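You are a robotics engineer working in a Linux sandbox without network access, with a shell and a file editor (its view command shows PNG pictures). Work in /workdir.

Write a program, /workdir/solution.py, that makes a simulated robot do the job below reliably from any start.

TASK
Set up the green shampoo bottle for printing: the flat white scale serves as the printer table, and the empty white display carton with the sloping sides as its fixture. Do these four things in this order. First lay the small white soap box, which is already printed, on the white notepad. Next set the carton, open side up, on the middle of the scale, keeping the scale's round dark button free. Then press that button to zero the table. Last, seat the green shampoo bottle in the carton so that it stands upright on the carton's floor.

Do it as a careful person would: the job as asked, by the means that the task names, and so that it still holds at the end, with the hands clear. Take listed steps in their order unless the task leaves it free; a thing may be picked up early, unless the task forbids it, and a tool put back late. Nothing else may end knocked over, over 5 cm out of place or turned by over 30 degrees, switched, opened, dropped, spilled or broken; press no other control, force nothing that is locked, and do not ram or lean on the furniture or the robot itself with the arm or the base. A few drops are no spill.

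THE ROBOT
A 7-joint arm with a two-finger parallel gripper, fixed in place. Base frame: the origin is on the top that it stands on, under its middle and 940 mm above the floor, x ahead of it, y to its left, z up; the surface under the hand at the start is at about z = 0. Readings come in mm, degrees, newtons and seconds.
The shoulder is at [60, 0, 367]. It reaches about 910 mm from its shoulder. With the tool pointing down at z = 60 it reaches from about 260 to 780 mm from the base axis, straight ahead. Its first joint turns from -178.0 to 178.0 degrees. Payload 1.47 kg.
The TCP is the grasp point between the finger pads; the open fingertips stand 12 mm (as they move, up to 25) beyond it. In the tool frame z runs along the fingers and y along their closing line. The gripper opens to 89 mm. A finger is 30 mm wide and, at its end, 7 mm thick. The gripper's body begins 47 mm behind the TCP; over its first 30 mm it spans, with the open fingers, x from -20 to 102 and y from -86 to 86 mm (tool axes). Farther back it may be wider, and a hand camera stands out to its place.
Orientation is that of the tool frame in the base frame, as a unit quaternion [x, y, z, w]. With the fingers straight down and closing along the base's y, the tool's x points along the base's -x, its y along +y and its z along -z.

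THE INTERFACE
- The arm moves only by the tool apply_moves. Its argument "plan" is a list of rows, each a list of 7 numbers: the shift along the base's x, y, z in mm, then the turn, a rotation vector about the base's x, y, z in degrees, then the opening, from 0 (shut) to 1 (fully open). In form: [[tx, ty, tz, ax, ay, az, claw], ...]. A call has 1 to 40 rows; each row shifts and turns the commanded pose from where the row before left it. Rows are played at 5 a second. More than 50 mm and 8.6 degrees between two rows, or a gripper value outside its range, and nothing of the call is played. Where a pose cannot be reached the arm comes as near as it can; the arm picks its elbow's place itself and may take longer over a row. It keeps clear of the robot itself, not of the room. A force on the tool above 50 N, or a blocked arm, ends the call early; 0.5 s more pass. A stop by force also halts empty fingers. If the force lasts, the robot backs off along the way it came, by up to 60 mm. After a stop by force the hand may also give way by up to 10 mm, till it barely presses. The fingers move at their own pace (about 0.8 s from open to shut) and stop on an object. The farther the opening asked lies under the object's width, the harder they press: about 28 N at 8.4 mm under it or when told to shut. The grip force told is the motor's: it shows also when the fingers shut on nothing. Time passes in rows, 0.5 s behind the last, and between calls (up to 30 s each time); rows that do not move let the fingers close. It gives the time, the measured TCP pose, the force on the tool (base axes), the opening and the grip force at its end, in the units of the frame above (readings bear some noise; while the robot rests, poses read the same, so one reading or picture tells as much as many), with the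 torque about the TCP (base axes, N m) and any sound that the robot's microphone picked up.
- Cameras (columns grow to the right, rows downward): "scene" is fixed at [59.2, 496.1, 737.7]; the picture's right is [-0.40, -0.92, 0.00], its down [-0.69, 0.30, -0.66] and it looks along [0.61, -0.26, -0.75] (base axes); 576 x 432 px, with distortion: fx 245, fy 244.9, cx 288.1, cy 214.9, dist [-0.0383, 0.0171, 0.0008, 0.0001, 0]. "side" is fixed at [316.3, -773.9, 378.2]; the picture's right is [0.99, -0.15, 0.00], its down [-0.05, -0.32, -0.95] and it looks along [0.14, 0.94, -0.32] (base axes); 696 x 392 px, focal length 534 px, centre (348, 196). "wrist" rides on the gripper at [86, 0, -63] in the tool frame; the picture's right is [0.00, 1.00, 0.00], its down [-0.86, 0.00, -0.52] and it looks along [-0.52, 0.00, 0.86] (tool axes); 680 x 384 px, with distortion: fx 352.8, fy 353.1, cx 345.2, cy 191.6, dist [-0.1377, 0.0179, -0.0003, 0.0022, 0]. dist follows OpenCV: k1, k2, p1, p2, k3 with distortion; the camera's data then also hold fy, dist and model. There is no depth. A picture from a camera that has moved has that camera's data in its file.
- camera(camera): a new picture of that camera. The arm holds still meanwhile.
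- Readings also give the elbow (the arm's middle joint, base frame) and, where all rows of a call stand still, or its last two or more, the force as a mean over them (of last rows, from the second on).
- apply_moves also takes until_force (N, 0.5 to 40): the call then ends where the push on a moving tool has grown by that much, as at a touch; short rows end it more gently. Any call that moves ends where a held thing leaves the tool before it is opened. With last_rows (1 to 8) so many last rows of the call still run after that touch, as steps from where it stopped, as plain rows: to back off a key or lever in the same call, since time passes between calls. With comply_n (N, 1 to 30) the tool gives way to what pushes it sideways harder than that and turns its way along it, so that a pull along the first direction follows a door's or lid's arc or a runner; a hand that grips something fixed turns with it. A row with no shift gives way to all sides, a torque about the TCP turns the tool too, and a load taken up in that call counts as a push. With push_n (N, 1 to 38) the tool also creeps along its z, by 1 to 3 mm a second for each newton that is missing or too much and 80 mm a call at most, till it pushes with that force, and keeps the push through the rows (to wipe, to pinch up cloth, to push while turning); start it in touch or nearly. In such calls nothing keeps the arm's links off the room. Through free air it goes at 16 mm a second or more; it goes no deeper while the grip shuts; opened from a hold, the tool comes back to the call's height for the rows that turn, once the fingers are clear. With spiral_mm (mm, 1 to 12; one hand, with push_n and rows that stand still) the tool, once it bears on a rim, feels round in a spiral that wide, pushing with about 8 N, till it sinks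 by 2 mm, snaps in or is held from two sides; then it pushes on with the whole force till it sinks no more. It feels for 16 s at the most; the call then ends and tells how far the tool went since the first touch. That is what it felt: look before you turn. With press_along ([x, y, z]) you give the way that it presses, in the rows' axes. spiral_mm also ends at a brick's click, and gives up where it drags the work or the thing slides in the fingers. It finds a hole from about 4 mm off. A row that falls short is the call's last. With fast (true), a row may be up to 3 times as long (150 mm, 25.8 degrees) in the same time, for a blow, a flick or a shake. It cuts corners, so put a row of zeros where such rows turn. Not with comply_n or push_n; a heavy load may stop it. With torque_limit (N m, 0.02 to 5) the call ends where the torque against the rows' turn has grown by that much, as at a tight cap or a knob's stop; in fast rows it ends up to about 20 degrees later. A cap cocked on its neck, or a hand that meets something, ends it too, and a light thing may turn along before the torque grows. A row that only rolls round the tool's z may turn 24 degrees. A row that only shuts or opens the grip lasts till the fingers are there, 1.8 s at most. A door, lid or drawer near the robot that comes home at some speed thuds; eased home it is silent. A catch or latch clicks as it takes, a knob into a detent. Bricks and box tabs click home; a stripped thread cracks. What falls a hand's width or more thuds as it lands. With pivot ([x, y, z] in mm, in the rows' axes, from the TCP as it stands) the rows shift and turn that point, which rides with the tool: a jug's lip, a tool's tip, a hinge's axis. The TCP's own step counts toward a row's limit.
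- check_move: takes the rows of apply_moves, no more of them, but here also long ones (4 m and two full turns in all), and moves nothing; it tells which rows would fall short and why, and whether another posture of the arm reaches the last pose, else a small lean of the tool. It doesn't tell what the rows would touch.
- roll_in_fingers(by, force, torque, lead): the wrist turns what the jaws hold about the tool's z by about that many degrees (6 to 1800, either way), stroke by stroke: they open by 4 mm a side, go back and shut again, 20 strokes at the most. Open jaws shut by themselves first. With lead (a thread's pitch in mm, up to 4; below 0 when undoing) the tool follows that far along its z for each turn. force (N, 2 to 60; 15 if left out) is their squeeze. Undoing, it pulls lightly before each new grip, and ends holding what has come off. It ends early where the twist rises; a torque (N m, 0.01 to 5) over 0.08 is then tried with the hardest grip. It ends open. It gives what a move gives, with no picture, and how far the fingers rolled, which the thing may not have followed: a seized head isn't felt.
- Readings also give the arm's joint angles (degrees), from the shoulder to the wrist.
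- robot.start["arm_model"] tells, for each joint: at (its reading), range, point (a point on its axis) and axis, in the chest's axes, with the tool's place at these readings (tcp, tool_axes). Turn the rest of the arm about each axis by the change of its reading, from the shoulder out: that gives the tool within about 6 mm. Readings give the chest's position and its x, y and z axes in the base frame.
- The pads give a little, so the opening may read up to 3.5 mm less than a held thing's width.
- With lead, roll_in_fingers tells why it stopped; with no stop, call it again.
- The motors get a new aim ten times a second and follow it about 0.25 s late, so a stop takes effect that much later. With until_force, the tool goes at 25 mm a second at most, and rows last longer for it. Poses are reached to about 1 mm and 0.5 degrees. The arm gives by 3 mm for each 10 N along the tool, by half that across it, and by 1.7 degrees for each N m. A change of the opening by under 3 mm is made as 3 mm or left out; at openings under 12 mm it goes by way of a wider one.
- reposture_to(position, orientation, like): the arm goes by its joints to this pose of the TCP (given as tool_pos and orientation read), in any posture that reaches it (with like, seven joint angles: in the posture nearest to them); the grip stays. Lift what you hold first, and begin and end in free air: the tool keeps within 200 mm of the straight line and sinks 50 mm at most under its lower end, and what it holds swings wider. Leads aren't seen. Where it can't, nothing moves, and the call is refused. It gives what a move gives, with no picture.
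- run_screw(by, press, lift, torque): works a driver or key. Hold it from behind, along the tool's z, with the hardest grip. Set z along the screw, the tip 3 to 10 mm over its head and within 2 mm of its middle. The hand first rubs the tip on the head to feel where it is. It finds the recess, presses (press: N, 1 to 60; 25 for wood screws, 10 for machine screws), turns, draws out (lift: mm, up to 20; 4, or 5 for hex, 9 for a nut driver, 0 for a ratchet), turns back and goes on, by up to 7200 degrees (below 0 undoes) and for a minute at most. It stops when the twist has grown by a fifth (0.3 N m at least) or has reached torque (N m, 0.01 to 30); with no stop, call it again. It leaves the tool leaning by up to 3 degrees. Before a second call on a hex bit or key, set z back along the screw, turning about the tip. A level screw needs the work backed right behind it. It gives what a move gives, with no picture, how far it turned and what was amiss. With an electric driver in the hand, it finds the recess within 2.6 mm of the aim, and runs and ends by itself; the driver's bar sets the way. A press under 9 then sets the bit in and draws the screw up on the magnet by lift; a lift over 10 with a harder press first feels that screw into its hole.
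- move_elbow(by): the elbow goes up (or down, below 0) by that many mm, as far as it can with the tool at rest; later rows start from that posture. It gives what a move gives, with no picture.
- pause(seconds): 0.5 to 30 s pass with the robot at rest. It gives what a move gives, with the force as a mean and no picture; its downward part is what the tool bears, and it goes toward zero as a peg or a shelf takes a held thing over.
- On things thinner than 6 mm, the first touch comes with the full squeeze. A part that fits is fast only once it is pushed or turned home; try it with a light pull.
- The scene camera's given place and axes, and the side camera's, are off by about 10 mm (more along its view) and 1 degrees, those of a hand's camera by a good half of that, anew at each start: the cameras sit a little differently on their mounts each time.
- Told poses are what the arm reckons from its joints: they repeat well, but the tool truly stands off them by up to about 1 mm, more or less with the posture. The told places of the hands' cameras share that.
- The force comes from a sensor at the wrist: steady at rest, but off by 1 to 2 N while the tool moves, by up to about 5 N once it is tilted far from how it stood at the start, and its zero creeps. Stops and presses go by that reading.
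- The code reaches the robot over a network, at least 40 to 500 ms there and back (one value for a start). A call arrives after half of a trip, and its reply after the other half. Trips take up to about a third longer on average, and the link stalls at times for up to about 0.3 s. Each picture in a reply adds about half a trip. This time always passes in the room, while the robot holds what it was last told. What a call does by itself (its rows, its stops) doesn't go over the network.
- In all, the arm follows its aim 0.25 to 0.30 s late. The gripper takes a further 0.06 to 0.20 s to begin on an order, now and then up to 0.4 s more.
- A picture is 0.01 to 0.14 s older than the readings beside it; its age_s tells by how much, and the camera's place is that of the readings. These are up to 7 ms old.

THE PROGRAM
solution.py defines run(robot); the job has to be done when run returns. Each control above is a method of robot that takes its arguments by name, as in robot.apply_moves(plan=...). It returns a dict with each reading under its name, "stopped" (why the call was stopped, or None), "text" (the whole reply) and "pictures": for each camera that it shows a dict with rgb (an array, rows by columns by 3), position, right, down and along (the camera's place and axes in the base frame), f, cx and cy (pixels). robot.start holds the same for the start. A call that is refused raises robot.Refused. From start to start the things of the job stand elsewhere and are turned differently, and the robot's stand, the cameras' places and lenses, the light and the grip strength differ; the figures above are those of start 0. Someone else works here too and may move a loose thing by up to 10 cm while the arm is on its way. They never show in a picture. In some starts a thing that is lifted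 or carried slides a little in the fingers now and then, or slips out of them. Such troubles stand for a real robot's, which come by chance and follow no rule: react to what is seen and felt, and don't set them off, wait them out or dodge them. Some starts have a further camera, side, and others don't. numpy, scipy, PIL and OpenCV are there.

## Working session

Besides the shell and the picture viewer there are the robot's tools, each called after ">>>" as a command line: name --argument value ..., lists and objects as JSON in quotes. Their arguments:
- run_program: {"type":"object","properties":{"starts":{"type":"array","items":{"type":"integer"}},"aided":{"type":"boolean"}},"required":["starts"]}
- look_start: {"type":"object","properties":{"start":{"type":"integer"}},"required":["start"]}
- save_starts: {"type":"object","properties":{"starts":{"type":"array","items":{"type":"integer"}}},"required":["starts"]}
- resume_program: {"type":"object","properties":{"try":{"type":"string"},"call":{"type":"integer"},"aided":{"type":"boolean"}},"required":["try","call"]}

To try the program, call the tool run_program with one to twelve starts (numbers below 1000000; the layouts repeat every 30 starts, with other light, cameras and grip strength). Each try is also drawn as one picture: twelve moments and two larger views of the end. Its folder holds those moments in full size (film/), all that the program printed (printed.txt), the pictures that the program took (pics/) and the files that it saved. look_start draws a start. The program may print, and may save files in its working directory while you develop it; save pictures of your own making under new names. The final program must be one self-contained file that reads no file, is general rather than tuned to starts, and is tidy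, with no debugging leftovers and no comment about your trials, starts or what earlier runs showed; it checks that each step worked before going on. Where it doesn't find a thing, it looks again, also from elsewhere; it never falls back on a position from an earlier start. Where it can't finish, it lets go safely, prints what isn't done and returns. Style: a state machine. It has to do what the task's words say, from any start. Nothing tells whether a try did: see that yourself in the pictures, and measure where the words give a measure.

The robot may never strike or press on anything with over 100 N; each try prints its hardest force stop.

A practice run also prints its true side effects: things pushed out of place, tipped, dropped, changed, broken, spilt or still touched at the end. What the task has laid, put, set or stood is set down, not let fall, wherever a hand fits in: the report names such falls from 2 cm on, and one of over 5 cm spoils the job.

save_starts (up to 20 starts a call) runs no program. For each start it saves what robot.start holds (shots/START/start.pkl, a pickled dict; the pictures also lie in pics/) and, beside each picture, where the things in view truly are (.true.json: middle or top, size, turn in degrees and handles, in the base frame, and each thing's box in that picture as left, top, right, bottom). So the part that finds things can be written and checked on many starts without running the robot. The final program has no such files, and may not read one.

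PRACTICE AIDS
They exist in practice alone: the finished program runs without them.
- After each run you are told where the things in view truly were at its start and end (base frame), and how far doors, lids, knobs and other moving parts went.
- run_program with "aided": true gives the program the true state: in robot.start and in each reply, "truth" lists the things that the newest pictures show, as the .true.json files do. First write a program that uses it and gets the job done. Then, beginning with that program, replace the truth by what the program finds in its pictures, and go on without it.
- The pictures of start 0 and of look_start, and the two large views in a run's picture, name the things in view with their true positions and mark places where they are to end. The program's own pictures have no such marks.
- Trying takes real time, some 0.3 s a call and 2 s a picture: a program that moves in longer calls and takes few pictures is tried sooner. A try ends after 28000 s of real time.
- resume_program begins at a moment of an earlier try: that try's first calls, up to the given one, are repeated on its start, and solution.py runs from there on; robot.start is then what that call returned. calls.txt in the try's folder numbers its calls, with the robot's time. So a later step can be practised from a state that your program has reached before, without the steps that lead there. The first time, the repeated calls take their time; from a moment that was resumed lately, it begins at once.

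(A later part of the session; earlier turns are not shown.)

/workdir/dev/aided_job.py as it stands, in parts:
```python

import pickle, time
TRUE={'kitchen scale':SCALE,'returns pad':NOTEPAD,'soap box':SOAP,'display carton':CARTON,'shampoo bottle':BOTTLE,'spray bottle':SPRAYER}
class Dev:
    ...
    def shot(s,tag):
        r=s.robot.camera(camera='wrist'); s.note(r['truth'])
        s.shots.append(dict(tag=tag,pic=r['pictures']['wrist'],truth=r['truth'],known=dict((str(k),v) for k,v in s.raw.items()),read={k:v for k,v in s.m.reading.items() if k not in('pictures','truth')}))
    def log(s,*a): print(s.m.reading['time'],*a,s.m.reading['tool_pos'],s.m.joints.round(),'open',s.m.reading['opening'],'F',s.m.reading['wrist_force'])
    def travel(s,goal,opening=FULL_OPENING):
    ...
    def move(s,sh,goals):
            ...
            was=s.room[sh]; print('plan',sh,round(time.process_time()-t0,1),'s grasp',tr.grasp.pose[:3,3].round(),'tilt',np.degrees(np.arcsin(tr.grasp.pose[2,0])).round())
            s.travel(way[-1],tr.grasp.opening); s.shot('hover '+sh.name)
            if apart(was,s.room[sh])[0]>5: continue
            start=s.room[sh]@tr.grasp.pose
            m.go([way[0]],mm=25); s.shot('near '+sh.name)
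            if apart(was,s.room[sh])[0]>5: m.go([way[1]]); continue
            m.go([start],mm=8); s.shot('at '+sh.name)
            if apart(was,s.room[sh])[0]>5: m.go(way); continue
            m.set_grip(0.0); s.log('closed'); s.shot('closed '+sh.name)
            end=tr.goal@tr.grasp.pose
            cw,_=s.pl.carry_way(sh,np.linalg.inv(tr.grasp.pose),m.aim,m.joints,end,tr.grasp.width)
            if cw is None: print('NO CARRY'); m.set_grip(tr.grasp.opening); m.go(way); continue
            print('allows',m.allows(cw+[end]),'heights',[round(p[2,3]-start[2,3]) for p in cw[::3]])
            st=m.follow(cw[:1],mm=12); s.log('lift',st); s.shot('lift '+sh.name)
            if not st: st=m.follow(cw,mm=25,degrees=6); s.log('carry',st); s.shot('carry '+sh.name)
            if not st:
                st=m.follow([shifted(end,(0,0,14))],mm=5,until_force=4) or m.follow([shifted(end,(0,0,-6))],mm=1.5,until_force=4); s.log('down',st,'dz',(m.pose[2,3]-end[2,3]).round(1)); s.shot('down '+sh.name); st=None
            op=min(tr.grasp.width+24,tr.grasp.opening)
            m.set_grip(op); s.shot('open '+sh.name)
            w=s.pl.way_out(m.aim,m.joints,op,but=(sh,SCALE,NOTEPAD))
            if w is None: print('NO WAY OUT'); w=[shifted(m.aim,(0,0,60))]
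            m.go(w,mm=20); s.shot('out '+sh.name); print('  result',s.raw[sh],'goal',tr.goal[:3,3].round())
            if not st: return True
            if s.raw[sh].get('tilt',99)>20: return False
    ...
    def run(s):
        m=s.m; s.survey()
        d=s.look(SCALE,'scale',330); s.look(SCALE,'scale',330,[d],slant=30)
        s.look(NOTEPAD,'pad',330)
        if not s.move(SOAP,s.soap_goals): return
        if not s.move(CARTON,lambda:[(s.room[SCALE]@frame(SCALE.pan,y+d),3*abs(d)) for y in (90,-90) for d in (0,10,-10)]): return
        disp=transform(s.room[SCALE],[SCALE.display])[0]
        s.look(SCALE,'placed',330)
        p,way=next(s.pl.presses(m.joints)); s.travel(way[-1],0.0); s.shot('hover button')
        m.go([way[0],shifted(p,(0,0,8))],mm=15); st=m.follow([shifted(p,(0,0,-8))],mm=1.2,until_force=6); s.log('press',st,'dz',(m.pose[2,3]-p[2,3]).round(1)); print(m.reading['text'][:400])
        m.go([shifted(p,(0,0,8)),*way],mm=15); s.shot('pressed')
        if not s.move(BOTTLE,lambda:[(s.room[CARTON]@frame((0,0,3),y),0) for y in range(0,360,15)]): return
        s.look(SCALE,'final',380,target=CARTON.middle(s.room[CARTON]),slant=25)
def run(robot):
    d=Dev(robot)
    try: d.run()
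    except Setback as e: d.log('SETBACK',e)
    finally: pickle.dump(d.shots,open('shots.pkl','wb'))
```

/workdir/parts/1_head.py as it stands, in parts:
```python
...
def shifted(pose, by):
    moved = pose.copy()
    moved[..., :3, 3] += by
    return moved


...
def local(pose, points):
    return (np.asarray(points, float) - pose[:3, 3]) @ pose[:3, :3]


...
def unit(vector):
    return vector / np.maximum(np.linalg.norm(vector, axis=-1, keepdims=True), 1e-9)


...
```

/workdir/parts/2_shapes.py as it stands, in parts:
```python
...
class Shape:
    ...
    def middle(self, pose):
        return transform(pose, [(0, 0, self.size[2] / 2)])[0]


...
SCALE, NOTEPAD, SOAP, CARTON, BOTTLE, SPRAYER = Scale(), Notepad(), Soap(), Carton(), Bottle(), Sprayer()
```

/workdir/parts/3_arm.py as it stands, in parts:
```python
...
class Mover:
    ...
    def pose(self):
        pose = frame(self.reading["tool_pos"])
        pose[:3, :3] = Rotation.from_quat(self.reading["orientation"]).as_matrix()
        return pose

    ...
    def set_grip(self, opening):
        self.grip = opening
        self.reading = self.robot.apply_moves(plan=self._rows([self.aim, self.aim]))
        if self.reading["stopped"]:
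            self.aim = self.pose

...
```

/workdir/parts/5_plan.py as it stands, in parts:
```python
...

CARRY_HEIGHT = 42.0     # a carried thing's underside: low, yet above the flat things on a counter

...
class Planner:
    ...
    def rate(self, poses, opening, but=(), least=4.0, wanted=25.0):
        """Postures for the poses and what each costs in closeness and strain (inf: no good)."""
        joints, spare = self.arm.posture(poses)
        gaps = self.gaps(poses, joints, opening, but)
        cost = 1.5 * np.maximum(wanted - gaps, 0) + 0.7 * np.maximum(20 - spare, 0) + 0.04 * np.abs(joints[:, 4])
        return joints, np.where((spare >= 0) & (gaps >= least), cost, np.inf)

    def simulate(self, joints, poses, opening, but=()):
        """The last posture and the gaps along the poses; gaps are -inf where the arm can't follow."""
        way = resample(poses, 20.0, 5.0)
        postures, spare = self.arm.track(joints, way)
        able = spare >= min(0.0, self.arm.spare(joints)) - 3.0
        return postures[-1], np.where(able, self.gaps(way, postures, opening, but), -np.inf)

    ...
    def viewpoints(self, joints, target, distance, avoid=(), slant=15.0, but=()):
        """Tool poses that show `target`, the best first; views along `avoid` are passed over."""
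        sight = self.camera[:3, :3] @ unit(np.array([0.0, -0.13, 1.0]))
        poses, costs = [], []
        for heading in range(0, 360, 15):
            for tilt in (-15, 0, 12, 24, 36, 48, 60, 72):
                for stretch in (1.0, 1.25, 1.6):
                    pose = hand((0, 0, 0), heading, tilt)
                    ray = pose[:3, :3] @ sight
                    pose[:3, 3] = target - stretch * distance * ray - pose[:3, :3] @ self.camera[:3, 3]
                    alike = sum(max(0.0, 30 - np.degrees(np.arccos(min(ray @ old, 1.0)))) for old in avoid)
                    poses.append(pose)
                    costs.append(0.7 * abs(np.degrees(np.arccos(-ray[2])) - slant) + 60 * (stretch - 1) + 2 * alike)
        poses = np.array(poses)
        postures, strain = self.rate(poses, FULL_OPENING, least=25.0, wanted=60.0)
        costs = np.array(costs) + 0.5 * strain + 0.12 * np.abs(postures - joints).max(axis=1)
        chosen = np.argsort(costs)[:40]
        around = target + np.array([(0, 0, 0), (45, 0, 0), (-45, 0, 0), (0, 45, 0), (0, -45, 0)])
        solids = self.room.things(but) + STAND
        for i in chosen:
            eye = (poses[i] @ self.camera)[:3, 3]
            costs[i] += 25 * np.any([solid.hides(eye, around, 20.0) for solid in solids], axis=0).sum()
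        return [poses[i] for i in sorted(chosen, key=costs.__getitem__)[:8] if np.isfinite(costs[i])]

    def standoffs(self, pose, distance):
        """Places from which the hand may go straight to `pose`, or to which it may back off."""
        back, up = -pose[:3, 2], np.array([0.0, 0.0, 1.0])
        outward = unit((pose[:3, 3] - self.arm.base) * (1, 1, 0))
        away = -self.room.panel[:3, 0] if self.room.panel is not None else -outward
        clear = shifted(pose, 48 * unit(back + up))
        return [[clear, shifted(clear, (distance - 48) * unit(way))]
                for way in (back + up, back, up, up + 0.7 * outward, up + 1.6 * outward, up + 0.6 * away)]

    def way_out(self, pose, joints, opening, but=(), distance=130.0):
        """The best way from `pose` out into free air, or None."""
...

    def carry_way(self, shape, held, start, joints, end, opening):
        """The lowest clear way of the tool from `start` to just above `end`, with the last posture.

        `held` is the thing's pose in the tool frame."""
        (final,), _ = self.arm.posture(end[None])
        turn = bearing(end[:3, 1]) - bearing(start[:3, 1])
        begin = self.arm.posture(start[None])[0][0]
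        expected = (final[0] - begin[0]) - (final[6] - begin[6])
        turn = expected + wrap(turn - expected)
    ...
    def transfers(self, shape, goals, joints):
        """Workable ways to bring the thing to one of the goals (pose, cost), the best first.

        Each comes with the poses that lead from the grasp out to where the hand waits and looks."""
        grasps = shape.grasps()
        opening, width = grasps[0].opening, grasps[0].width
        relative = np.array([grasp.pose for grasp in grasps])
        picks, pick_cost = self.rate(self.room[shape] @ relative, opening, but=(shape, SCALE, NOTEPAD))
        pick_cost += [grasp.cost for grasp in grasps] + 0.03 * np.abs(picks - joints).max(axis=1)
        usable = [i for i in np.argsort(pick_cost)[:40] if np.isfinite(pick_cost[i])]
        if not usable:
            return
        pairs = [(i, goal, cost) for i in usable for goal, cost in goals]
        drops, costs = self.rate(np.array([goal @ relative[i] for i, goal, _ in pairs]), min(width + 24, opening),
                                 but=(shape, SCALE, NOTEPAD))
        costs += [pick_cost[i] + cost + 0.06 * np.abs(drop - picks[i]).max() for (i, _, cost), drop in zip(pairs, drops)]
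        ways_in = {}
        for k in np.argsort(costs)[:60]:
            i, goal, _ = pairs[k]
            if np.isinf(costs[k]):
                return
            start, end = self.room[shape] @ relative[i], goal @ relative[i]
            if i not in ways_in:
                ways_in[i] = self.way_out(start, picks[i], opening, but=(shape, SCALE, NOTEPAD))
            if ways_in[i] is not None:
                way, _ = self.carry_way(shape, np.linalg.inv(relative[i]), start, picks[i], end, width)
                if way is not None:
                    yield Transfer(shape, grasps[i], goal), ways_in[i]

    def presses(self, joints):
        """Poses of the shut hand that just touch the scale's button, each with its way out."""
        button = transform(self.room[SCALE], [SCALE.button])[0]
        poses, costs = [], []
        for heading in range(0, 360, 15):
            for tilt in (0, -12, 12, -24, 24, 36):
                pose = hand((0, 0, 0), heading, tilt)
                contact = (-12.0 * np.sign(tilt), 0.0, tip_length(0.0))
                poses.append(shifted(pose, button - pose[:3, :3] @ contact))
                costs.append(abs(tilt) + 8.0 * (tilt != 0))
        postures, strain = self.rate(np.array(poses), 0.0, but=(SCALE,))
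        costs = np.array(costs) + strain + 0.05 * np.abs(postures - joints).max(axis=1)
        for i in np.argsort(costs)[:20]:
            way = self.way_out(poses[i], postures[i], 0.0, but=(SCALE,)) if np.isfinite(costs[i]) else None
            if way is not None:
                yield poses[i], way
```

View /workdir/dev/m1.png

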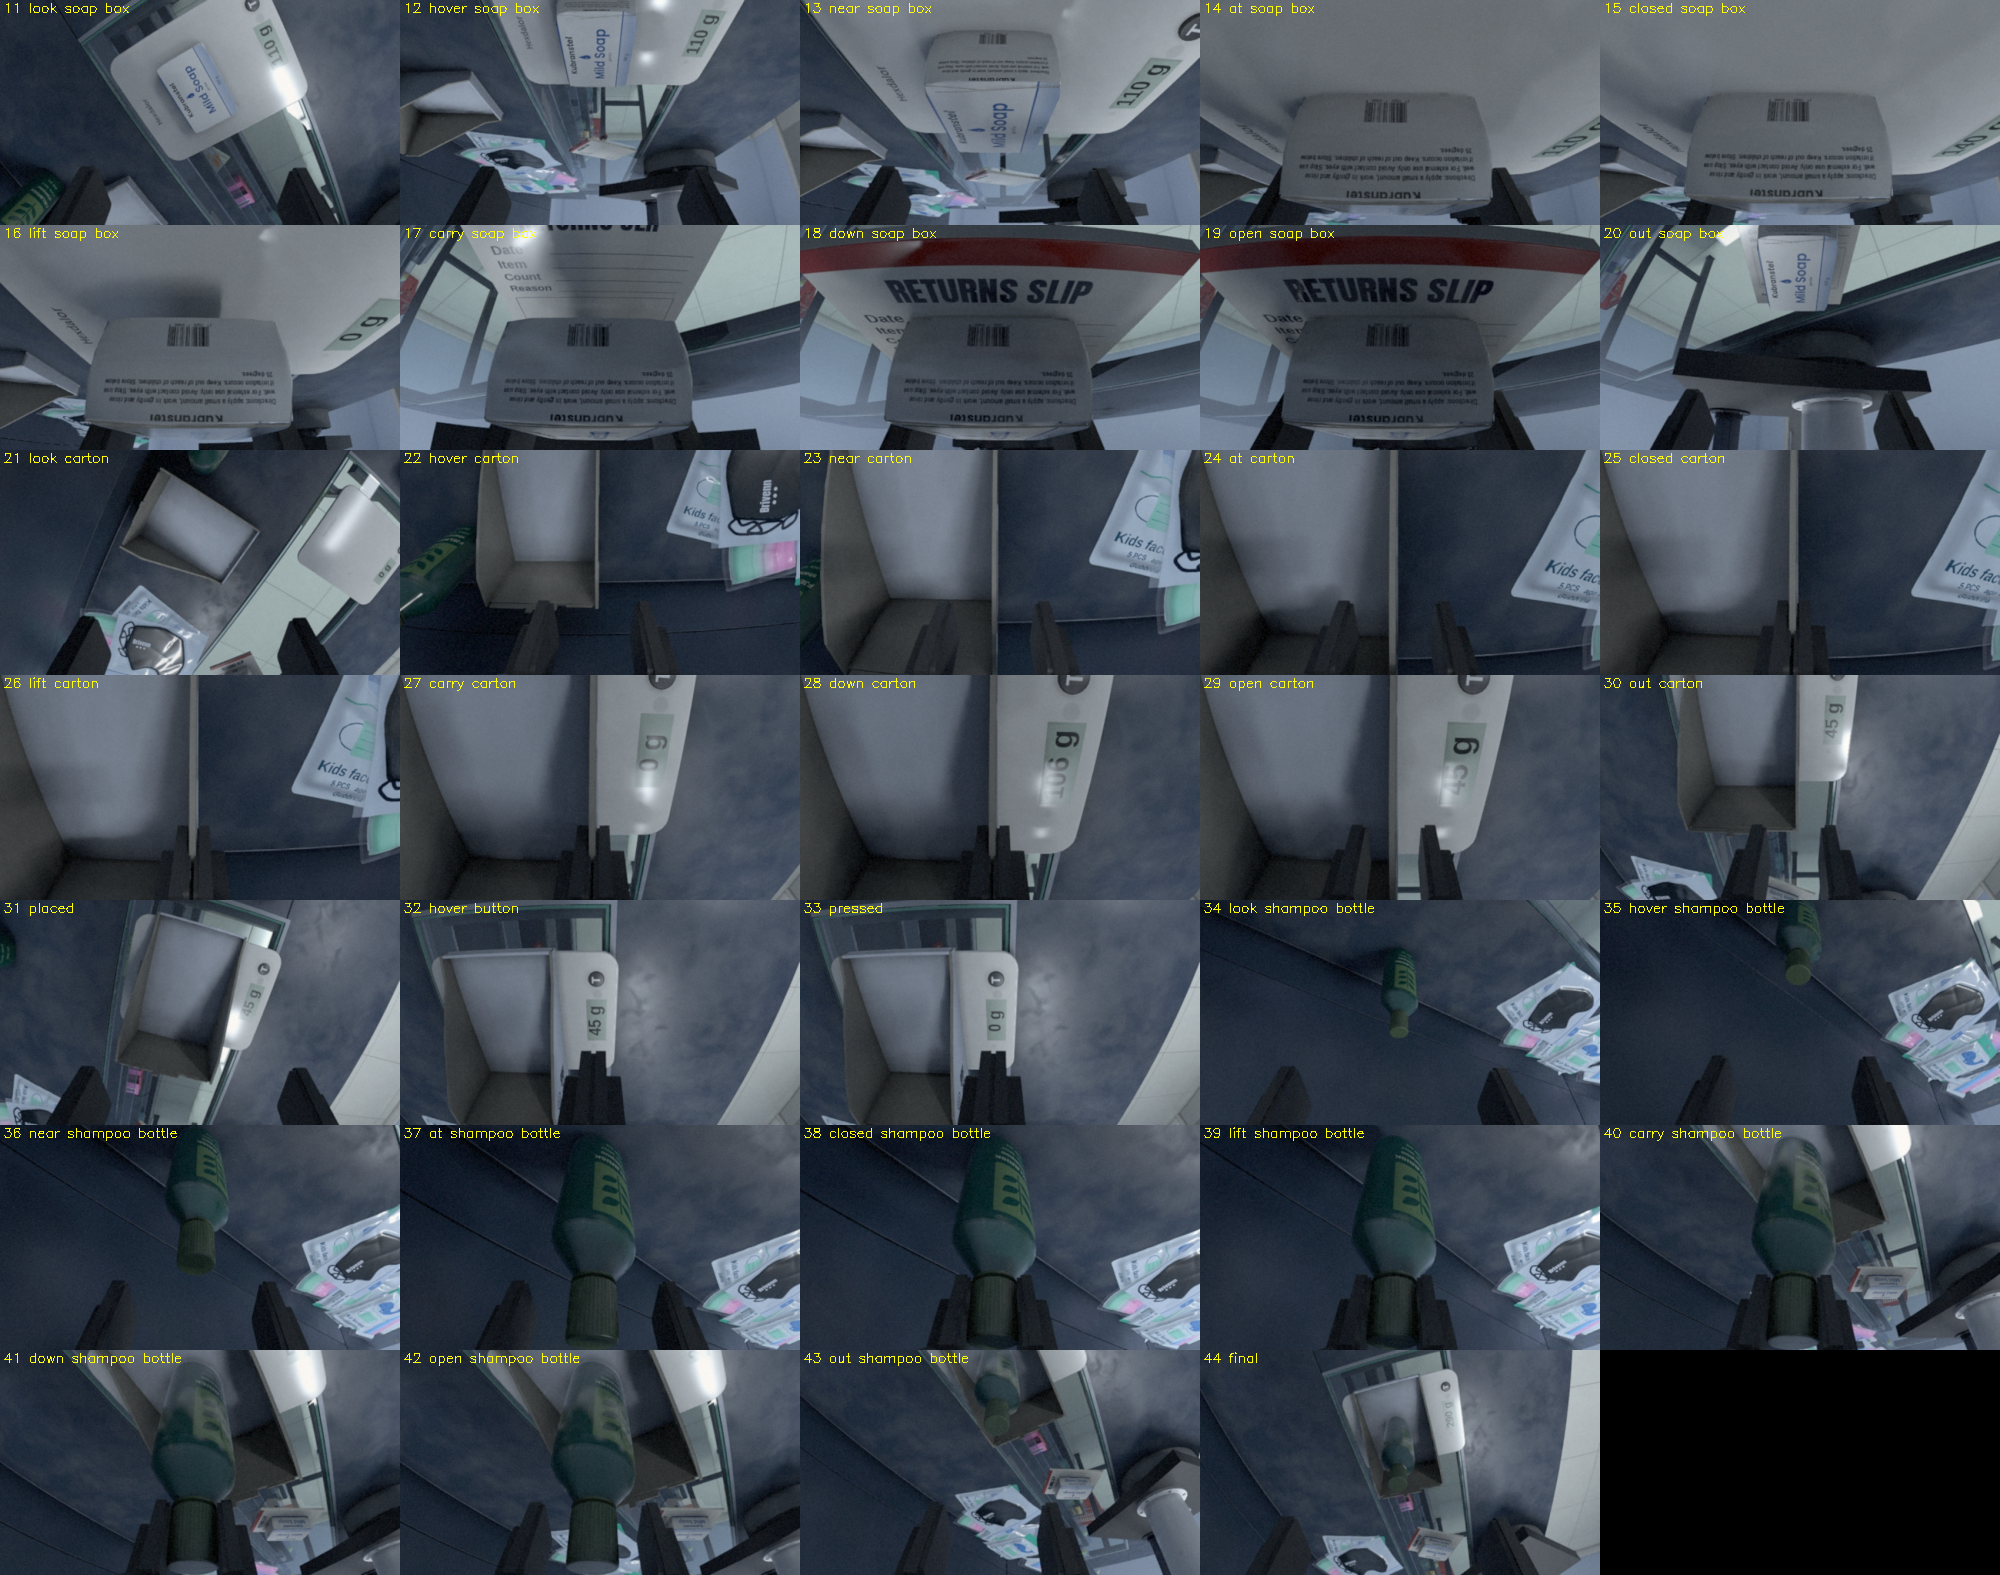

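```bash
cd /workdir; python3 - <<'E'
s=open('parts/5_plan.py').read()
a=s.index('    def standoffs'); b=s.index('    def carry_way')
s=s[:a]+'''    def way_out(self, pose, joints, opening, subject, but=(), distance=125.0):
        """A way from `pose` out into free air that keeps the point `subject` in view, or None."""
        back, up, ahead = -pose[:3, 2], np.array([0.0, 0.0, 1.0]), unit(pose[:3, 0] * (1, 1, 0))
        outward = unit((pose[:3, 3] - self.arm.base) * (1, 1, 0))
        away = -outward if self.room.panel is None else -self.room.panel[:3, 0]
        clear = shifted(pose, 48 * unit(back + up))
        options = []
        for lean in (0 * up, 0.8 * outward, 1.8 * outward, -0.8 * outward, 0.8 * away):
            for reach in (-1.0, -0.5, 0.0, 0.5, 1.0, 2.0):
                hover = shifted(clear, (distance - 48) * unit(up + reach * ahead + lean))
                sight = unit(local(hover @ self.camera, subject)) @ SIGHT
                options.append((max(np.degrees(np.arccos(min(sight, 1.0))) - 5, 0) + 4 * abs(reach)
                                + 6 * np.linalg.norm(lean), hover))
        hovers = np.array([hover for _, hover in options])
        costs = np.array([cost for cost, _ in options]) + 0.5 * self.rate(hovers, opening, least=8.0, wanted=30.0)[1]
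        for i in np.argsort(costs)[:8]:
            way = [pose, clear, hovers[i]]
            if (np.isfinite(costs[i]) and self.simulate(joints, way, opening, but)[1].min() >= 1.0
                    and self.simulate(joints, way, opening)[1][-4:].min() >= 1.0):
                return way[1:]
        return None

'''+s[b:]
s=s.replace("sight = self.camera[:3, :3] @ unit(np.array([0.0, -0.13, 1.0]))","sight = self.camera[:3, :3] @ SIGHT")
s=s.replace("CARRY_HEIGHT = 42.0 ","SIGHT = unit(np.array([0.0, -0.13, 1.0]))   # camera frame: the middle of what the fingers leave free\nCARRY_HEIGHT = 42.0 ")
s=s.replace("self.way_out(start, picks[i], opening, but=(shape, SCALE, NOTEPAD))","self.way_out(start, picks[i], opening, shape.middle(self.room[shape]),\n                                          but=(shape, SCALE, NOTEPAD))")
s=s.replace("self.way_out(poses[i], postures[i], 0.0, but=(SCALE,))","self.way_out(poses[i], postures[i], 0.0, button, but=(SCALE,))")
open('parts/5_plan.py','w').write(s)
s=open('dev/aided_job.py').read()
s=s.replace("; s.shot('closed '+sh.name)","").replace("; s.shot('down '+sh.name); st=None","; st=None").replace("; s.shot('open '+sh.name)","")
s=s.replace("w=s.pl.way_out(m.aim,m.joints,op,but","w=s.pl.way_out(m.aim,m.joints,op,sh.middle(tr.goal),but")
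s=s.replace("m.set_grip(op)","if st: s.shot('lost '+sh.name)\n            else: s.room.poses[sh]=tr.goal\n            m.set_grip(op)")
s=s.replace("; print(m.reading['text'][:400])","").replace("def log(s,*a): print(s.m.reading['time'],*a,","def log(s,*a): print(s.m.reading['time'],*[str(x).replace('the force on the tool changed by as much as was asked; the commanded pose now lies on the row\\'s line, as far along as the tool got','touch') for x in a],")
s=s.replace("print('  result',s.raw[sh],","print('  result',s.raw[sh]['centre'],s.raw[sh].get('tilt'),")
s=s.replace("finally: pickle.dump(d.shots,open('shots.pkl','wb'))","finally: pickle.dump(d.shots,open('shots.pkl','wb')); print('.'*3000)")
open('dev/aided_job.py','w').write(s)
E
cat parts/1_head.py parts/2_shapes.py parts/3_arm.py parts/5_plan.py dev/aided_job.py | sed "s/; print('.'\*3000)//" > solution.py; python3 - <<'E'
s=open('/workdir/solution.py').read()
s=s.replace("import pickle, time\n","import pickle, time, builtins\nLOG=open('log.txt','w')\ndef print(*a): builtins.print(*a,file=LOG,flush=True)\n")
open('/workdir/solution.py','w').write(s)
E
```

```text
(no output)
```

>>> run_program --starts '[1,2,3,5,6,10]' --aided true

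```text
start 1: the program ran to its end; ended at 200 s after 111 calls; force stops 0; side effects: none; picture: runs/006_start1/film.png
truly, at the start (base frame, mm): soap box middle [494.0, -143.0, 35.0], turned -45.0 degrees; returns pad middle [240.0, 27.0, 3.0], turned -152.0 degrees; display carton middle [664.0, 50.0, 48.0], turned 133.0 degrees; kitchen scale pan top [494.0, -143.0, 18.0], turned -45.0 degrees; kitchen scale tare button middle [459.0, -255.0, 19.0], slid to -0.0 (shut 0.0, open 2.0); shampoo bottle middle [842.0, -33.0, 91.0], turned -22.0 degrees; display carton top [664.0, 50.0, 3.0], turned 133.0 degrees; kitchen scale middle [481.0, -155.0, 9.0], turned -45.0 degrees; spray bottle trigger middle [700.0, -355.0, 225.0], turned to -0.0 degrees (shut 0.0, open 20.0); sponge middle [594.0, -318.0, 16.0]; black cloth mask pack middle [359.0, 300.0, 27.0], turned 54.0 degrees; kids mask pack middle [399.0, 289.0, 6.0], turned 121.0 degrees; spray bottle middle [721.0, -325.0, 135.0], turned 55.0 degrees
truly, at the end (base frame, mm): soap box middle [239.0, 31.0, 23.0], turned -62.0 degrees; returns pad middle [240.0, 27.0, 3.0], turned -152.0 degrees; display carton middle [495.0, -142.0, 65.0], turned -135.0 degrees; kitchen scale pan top [494.0, -143.0, 18.0], turned -45.0 degrees; kitchen scale tare button middle [459.0, -255.0, 19.0], slid to -0.0 (shut 0.0, open 2.0); shampoo bottle middle [496.0, -142.0, 112.0], turned 30.0 degrees; display carton top [495.0, -142.0, 21.0], turned -135.0 degrees; spray bottle trigger middle [700.0, -355.0, 225.0], turned to -0.0 degrees (shut 0.0, open 20.0); sponge middle [594.0, -318.0, 16.0]; kitchen scale middle [481.0, -155.0, 9.0], turned -45.0 degrees; spray bottle middle [721.0,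 -325.0, 135.0], turned 55.0 degrees
truly, parts that move: kitchen scale tare button slides from 0 (shut) to 2 (open) mm: -0 at the start, -0 to 1.4 on the way, -0 at the end; spray bottle trigger turns from 0 (shut) to 20 (open) degrees: -0 at the start, -0 to -0 on the way, -0 at the end
solution.py:521: RuntimeWarning: invalid value encountered in arccos
  costs.append(0.7 * abs(np.degrees(np.arccos(-ray[2])) - slant) + 60 * (stretch - 1) + 2 * alike)

start 2: the program crashed; ended at 30 s after 18 calls; force stops 0; side effects: none; picture: runs/006_start2/film.png
truly, at the start (base frame, mm): soap box middle [450.0, 148.0, 35.0], turned 0.0 degrees; returns pad middle [254.0, 148.0, 3.0], turned 119.0 degrees; display carton middle [261.0, 408.0, 48.0], turned 8.0 degrees; kitchen scale pan top [450.0, 148.0, 18.0], turned 0.0 degrees; kitchen scale tare button middle [505.0, 44.0, 19.0], slid to -0.0 (shut 0.0, open 2.0); shampoo bottle middle [568.0, 355.0, 91.0], turned -1.0 degrees; display carton top [261.0, 408.0, 3.0], turned 8.0 degrees; black cloth mask pack middle [42.0, 366.0, 27.0], turned 99.0 degrees; kids mask pack middle [78.0, 387.0, 6.0], turned 166.0 degrees; pink and green mask pack middle [45.0, 410.0, 22.0], turned -164.0 degrees; kids mask pack middle [-102.0, 432.0, 45.0], turned 116.0 degrees; kids mask pack middle [-149.0, 412.0, 67.0], turned -173.0 degrees; black cloth mask pack middle [-136.0, 403.0, 31.0], turned 148.0 degrees; kids mask pack middle [-156.0, 438.0, 57.0], turned 179.0 degrees
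truly, at the end (base frame, mm): soap box middle [450.0, 148.0, 35.0], turned 0.0 degrees; returns pad middle [254.0, 148.0, 3.0], turned 119.0 degrees; display carton middle [261.0, 408.0, 48.0], turned 8.0 degrees; kitchen scale pan top [450.0, 148.0, 18.0], turned 0.0 degrees; kitchen scale tare button middle [505.0, 44.0, 19.0], slid to -0.0 (shut 0.0, open 2.0); shampoo bottle middle [568.0, 355.0, 91.0], turned -1.0 degrees; display carton top [261.0, 408.0, 3.0], turned 8.0 degrees
truly, parts that move: kitchen scale tare button slides from 0 (shut) to 2 (open) mm: -0 at the start, -0 to -0 on the way, -0 at the end; spray bottle trigger turns from 0 (shut) to 20 (open) degrees: -0 at the start, -0 to -0 on the way, -0 at the end
Traceback (most recent call last):
  File "solution.py", line 752, in run
    try: d.run()
         ~~~~~^^
  File "solution.py", line 739, in run
    d=s.look(SCALE,'scale',330); s.look(SCALE,'scale',330,[d],slant=30)
  File "solution.py", line 682, in look
    t=sh.middle(s.room[sh]) if target is None else target
                ~~~~~~^^^^
  File "solution.py", line 347, in __getitem__
    return self.poses[shape]
           ~~~~~~~~~~^^^^^^^
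KeyError: <<run_path>.Scale object at 0x7f1c24080050>

start 3: the program ran to its end; ended at 139 s after 94 calls; force stops 0; side effects: none; picture: runs/006_start3/film.png
truly, at the start (base frame, mm): soap box middle [450.0, 148.0, 35.0], turned 0.0 degrees; returns pad middle [250.0, 163.0, 3.0], turned -85.0 degrees; display carton middle [521.0, 346.0, 48.0], turned 112.0 degrees; kitchen scale pan top [450.0, 148.0, 18.0], turned 0.0 degrees; kitchen scale tare button middle [505.0, 44.0, 19.0], slid to -0.0 (shut 0.0, open 2.0); shampoo bottle middle [429.0, 489.0, 91.0], turned 23.0 degrees; black cloth mask pack middle [42.0, 366.0, 27.0], turned 99.0 degrees; kids mask pack middle [78.0, 387.0, 6.0], turned 166.0 degrees; pink and green mask pack middle [45.0, 410.0, 22.0], turned -164.0 degrees; kitchen scale middle [450.0, 130.0, 9.0], turned 0.0 degrees; kids mask pack middle [-102.0, 432.0, 45.0], turned 116.0 degrees; kids mask pack middle [-149.0, 412.0, 67.0], turned -173.0 degrees; black cloth mask pack middle [-136.0, 403.0, 31.0], turned 148.0 degrees
truly, at the end (base frame, mm): soap box middle [250.0, 163.0, 23.0], turned 5.0 degrees; returns pad middle [250.0, 163.0, 3.0], turned -85.0 degrees; display carton middle [449.0, 148.0, 65.0], turned 91.0 degrees; kitchen scale tare button middle [505.0, 44.0, 19.0], slid to -0.0 (shut 0.0, open 2.0); shampoo bottle middle [449.0, 149.0, 112.0], turned 62.0 degrees; spray bottle trigger middle [746.0, 144.0, 225.0], turned to -0.0 degrees (shut 0.0, open 20.0); sponge middle [645.0, 95.0, 16.0]; kitchen scale middle [450.0, 130.0, 9.0], turned 0.0 degrees; spray bottle middle [740.0, 180.0, 135.0], turned 100.0 degrees
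truly, parts that move: kitchen scale tare button slides from 0 (shut) to 2 (open) mm: -0 at the start, -0 to 1.5 on the way, -0 at the end; spray bottle trigger turns from 0 (shut) to 20 (open) degrees: -0 at the start, -0 to -0 on the way, -0 at the end

start 5: the program ran to its end; ended at 162 s after 95 calls; force stops 0; side effects: none; picture: runs/006_start5/film.png
truly, at the start (base frame, mm): soap box middle [248.0, -300.0, 35.0], turned -90.0 degrees; returns pad middle [239.0, 158.0, 3.0], turned -160.0 degrees; display carton middle [519.0, -201.0, 48.0], turned 49.0 degrees; kitchen scale pan top [248.0, -300.0, 18.0], turned -90.0 degrees; kitchen scale tare button middle [144.0, -355.0, 19.0], slid to -0.0 (shut 0.0, open 2.0); shampoo bottle middle [537.0, -496.0, 91.0], turned 64.0 degrees; display carton top [519.0, -201.0, 3.0], turned 49.0 degrees; kitchen scale middle [230.0, -300.0, 9.0], turned -90.0 degrees; kids mask pack middle [487.0, 72.0, 6.0], turned 76.0 degrees; black cloth mask pack middle [466.0, 108.0, 27.0], turned 9.0 degrees; pink and green mask pack middle [510.0, 105.0, 22.0], turned 106.0 degrees
truly, at the end (base frame, mm): soap box middle [239.0, 158.0, 23.0], turned -70.0 degrees; returns pad middle [239.0, 158.0, 3.0], turned -160.0 degrees; display carton middle [247.0, -300.0, 65.0], turned 0.0 degrees; kitchen scale pan top [248.0, -300.0, 18.0], turned -90.0 degrees; kitchen scale tare button middle [144.0, -355.0, 19.0], slid to -0.0 (shut 0.0, open 2.0); shampoo bottle middle [247.0, -299.0, 112.0], turned 135.0 degrees; display carton top [247.0, -300.0, 21.0], turned 0.0 degrees; spray bottle trigger middle [244.0, -596.0, 225.0], turned to -0.0 degrees (shut 0.0, open 20.0); sponge middle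 [195.0, -495.0, 16.0]; spray bottle middle [280.0, -590.0, 135.0], turned 10.0 degrees; kitchen scale middle [230.0, -300.0, 9.0], turned -90.0 degrees
truly, parts that move: kitchen scale tare button slides from 0 (shut) to 2 (open) mm: -0 at the start, -0 to 1.5 on the way, -0 at the end; spray bottle trigger turns from 0 (shut) to 20 (open) degrees: -0 at the start, -0 to -0 on the way, -0 at the end; barcode scanner trigger turns from 0 (shut) to 12 (open) degrees: -0 at the start, -0 to -0 on the way, -0 at the end

start 6: the program ran to its end; ended at 136 s after 75 calls; force stops 0; side effects: none; picture: runs/006_start6/film.png
truly, at the start (base frame, mm): soap box middle [317.0, 34.0, 35.0], turned -45.0 degrees; returns pad middle [66.0, 289.0, 3.0], turned 64.0 degrees; display carton middle [467.0, 216.0, 48.0], turned 84.0 degrees; kitchen scale pan top [317.0, 34.0, 18.0], turned -45.0 degrees; shampoo bottle middle [741.0, 134.0, 91.0], turned 130.0 degrees; display carton top [467.0, 216.0, 3.0], turned 84.0 degrees; kitchen scale middle [304.0, 21.0, 9.0], turned -45.0 degrees; spray bottle trigger middle [523.0, -179.0, 225.0], turned to -0.0 degrees (shut 0.0, open 20.0); spray bottle middle [544.0, -148.0, 135.0], turned 55.0 degrees; sponge middle [417.0, -141.0, 16.0]
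truly, at the end (base frame, mm): soap box middle [66.0, 288.0, 23.0], turned 64.0 degrees; returns pad middle [66.0, 289.0, 3.0], turned 64.0 degrees; display carton middle [316.0, 35.0, 66.0], turned 45.0 degrees; kitchen scale pan top [317.0, 34.0, 18.0], turned -45.0 degrees; shampoo bottle middle [741.0, 134.0, 91.0], turned 130.0 degrees; display carton top [316.0, 35.0, 21.0], turned 45.0 degrees; spray bottle trigger middle [523.0, -179.0, 225.0], turned to -0.0 degrees (shut 0.0, open 20.0); spray bottle middle [544.0, -148.0, 135.0], turned 55.0 degrees; barcode scanner middle [955.0, -205.0, 26.0], turned -35.0 degrees; barcode scanner trigger middle [935.0, -233.0, 55.0], turned to -0.0 degrees (shut 0.0, open 12.0)
truly, parts that move: spray bottle trigger turns from 0 (shut) to 20 (open) degrees: -0 at the start, -0 to -0 on the way, -0 at the end; kitchen scale tare button slides from 0 (shut) to 2 (open) mm: -0 at the start, -0 to 1.7 on the way, -0 at the end; barcode scanner trigger turns from 0 (shut) to 12 (open) degrees: -0 at the start, -0 to -0 on the way, -0 at the end
solution.py:521: RuntimeWarning: invalid value encountered in arccos
  costs.append(0.7 * abs(np.degrees(np.arccos(-ray[2])) - slant) + 60 * (stretch - 1) + 2 * alike)

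start 10: the program ran to its end; ended at 144 s after 95 calls; force stops 0; side effects: none; picture: runs/006_start10/film.png
truly, at the start (base frame, mm): soap box middle [750.0, 98.0, 35.0], turned 0.0 degrees; returns pad middle [312.0, 128.0, 3.0], turned 97.0 degrees; display carton middle [752.0, 345.0, 48.0], turned 80.0 degrees; kitchen scale pan top [750.0, 98.0, 18.0], turned 0.0 degrees; kitchen scale tare button middle [805.0, -6.0, 19.0], slid to -0.0 (shut 0.0, open 2.0); shampoo bottle middle [867.0, 471.0, 91.0], turned 112.0 degrees; kitchen scale middle [750.0, 80.0, 9.0], turned 0.0 degrees; black cloth mask pack middle [342.0, 316.0, 27.0], turned 99.0 degrees; kids mask pack middle [378.0, 337.0, 6.0], turned 166.0 degrees
truly, at the end (base frame, mm): soap box middle [309.0, 128.0, 23.0], turned -173.0 degrees; returns pad middle [312.0, 128.0, 3.0], turned 97.0 degrees; display carton middle [750.0, 98.0, 66.0], turned 90.0 degrees; kitchen scale pan top [750.0, 98.0, 18.0], turned 0.0 degrees; kitchen scale tare button middle [805.0, -6.0, 19.0], slid to -0.0 (shut 0.0, open 2.0); shampoo bottle middle [867.0, 471.0, 91.0], turned 112.0 degrees; display carton top [750.0, 98.0, 21.0], turned 90.0 degrees; spray bottle trigger middle [1046.0, 94.0, 225.0], turned to -0.0 degrees (shut 0.0, open 20.0); spray bottle middle [1040.0, 130.0, 135.0], turned 100.0 degrees; kitchen scale middle [750.0, 80.0, 9.0], turned 0.0 degrees; sponge middle [945.0, 45.0, 16.0]
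truly, parts that move: kitchen scale tare button slides from 0 (shut) to 2 (open) mm: -0 at the start, -0 to 1.1 on the way, -0 at the end; spray bottle trigger turns from 0 (shut) to 20 (open) degrees: -0 at the start, -0 to -0 on the way, -0 at the end
```

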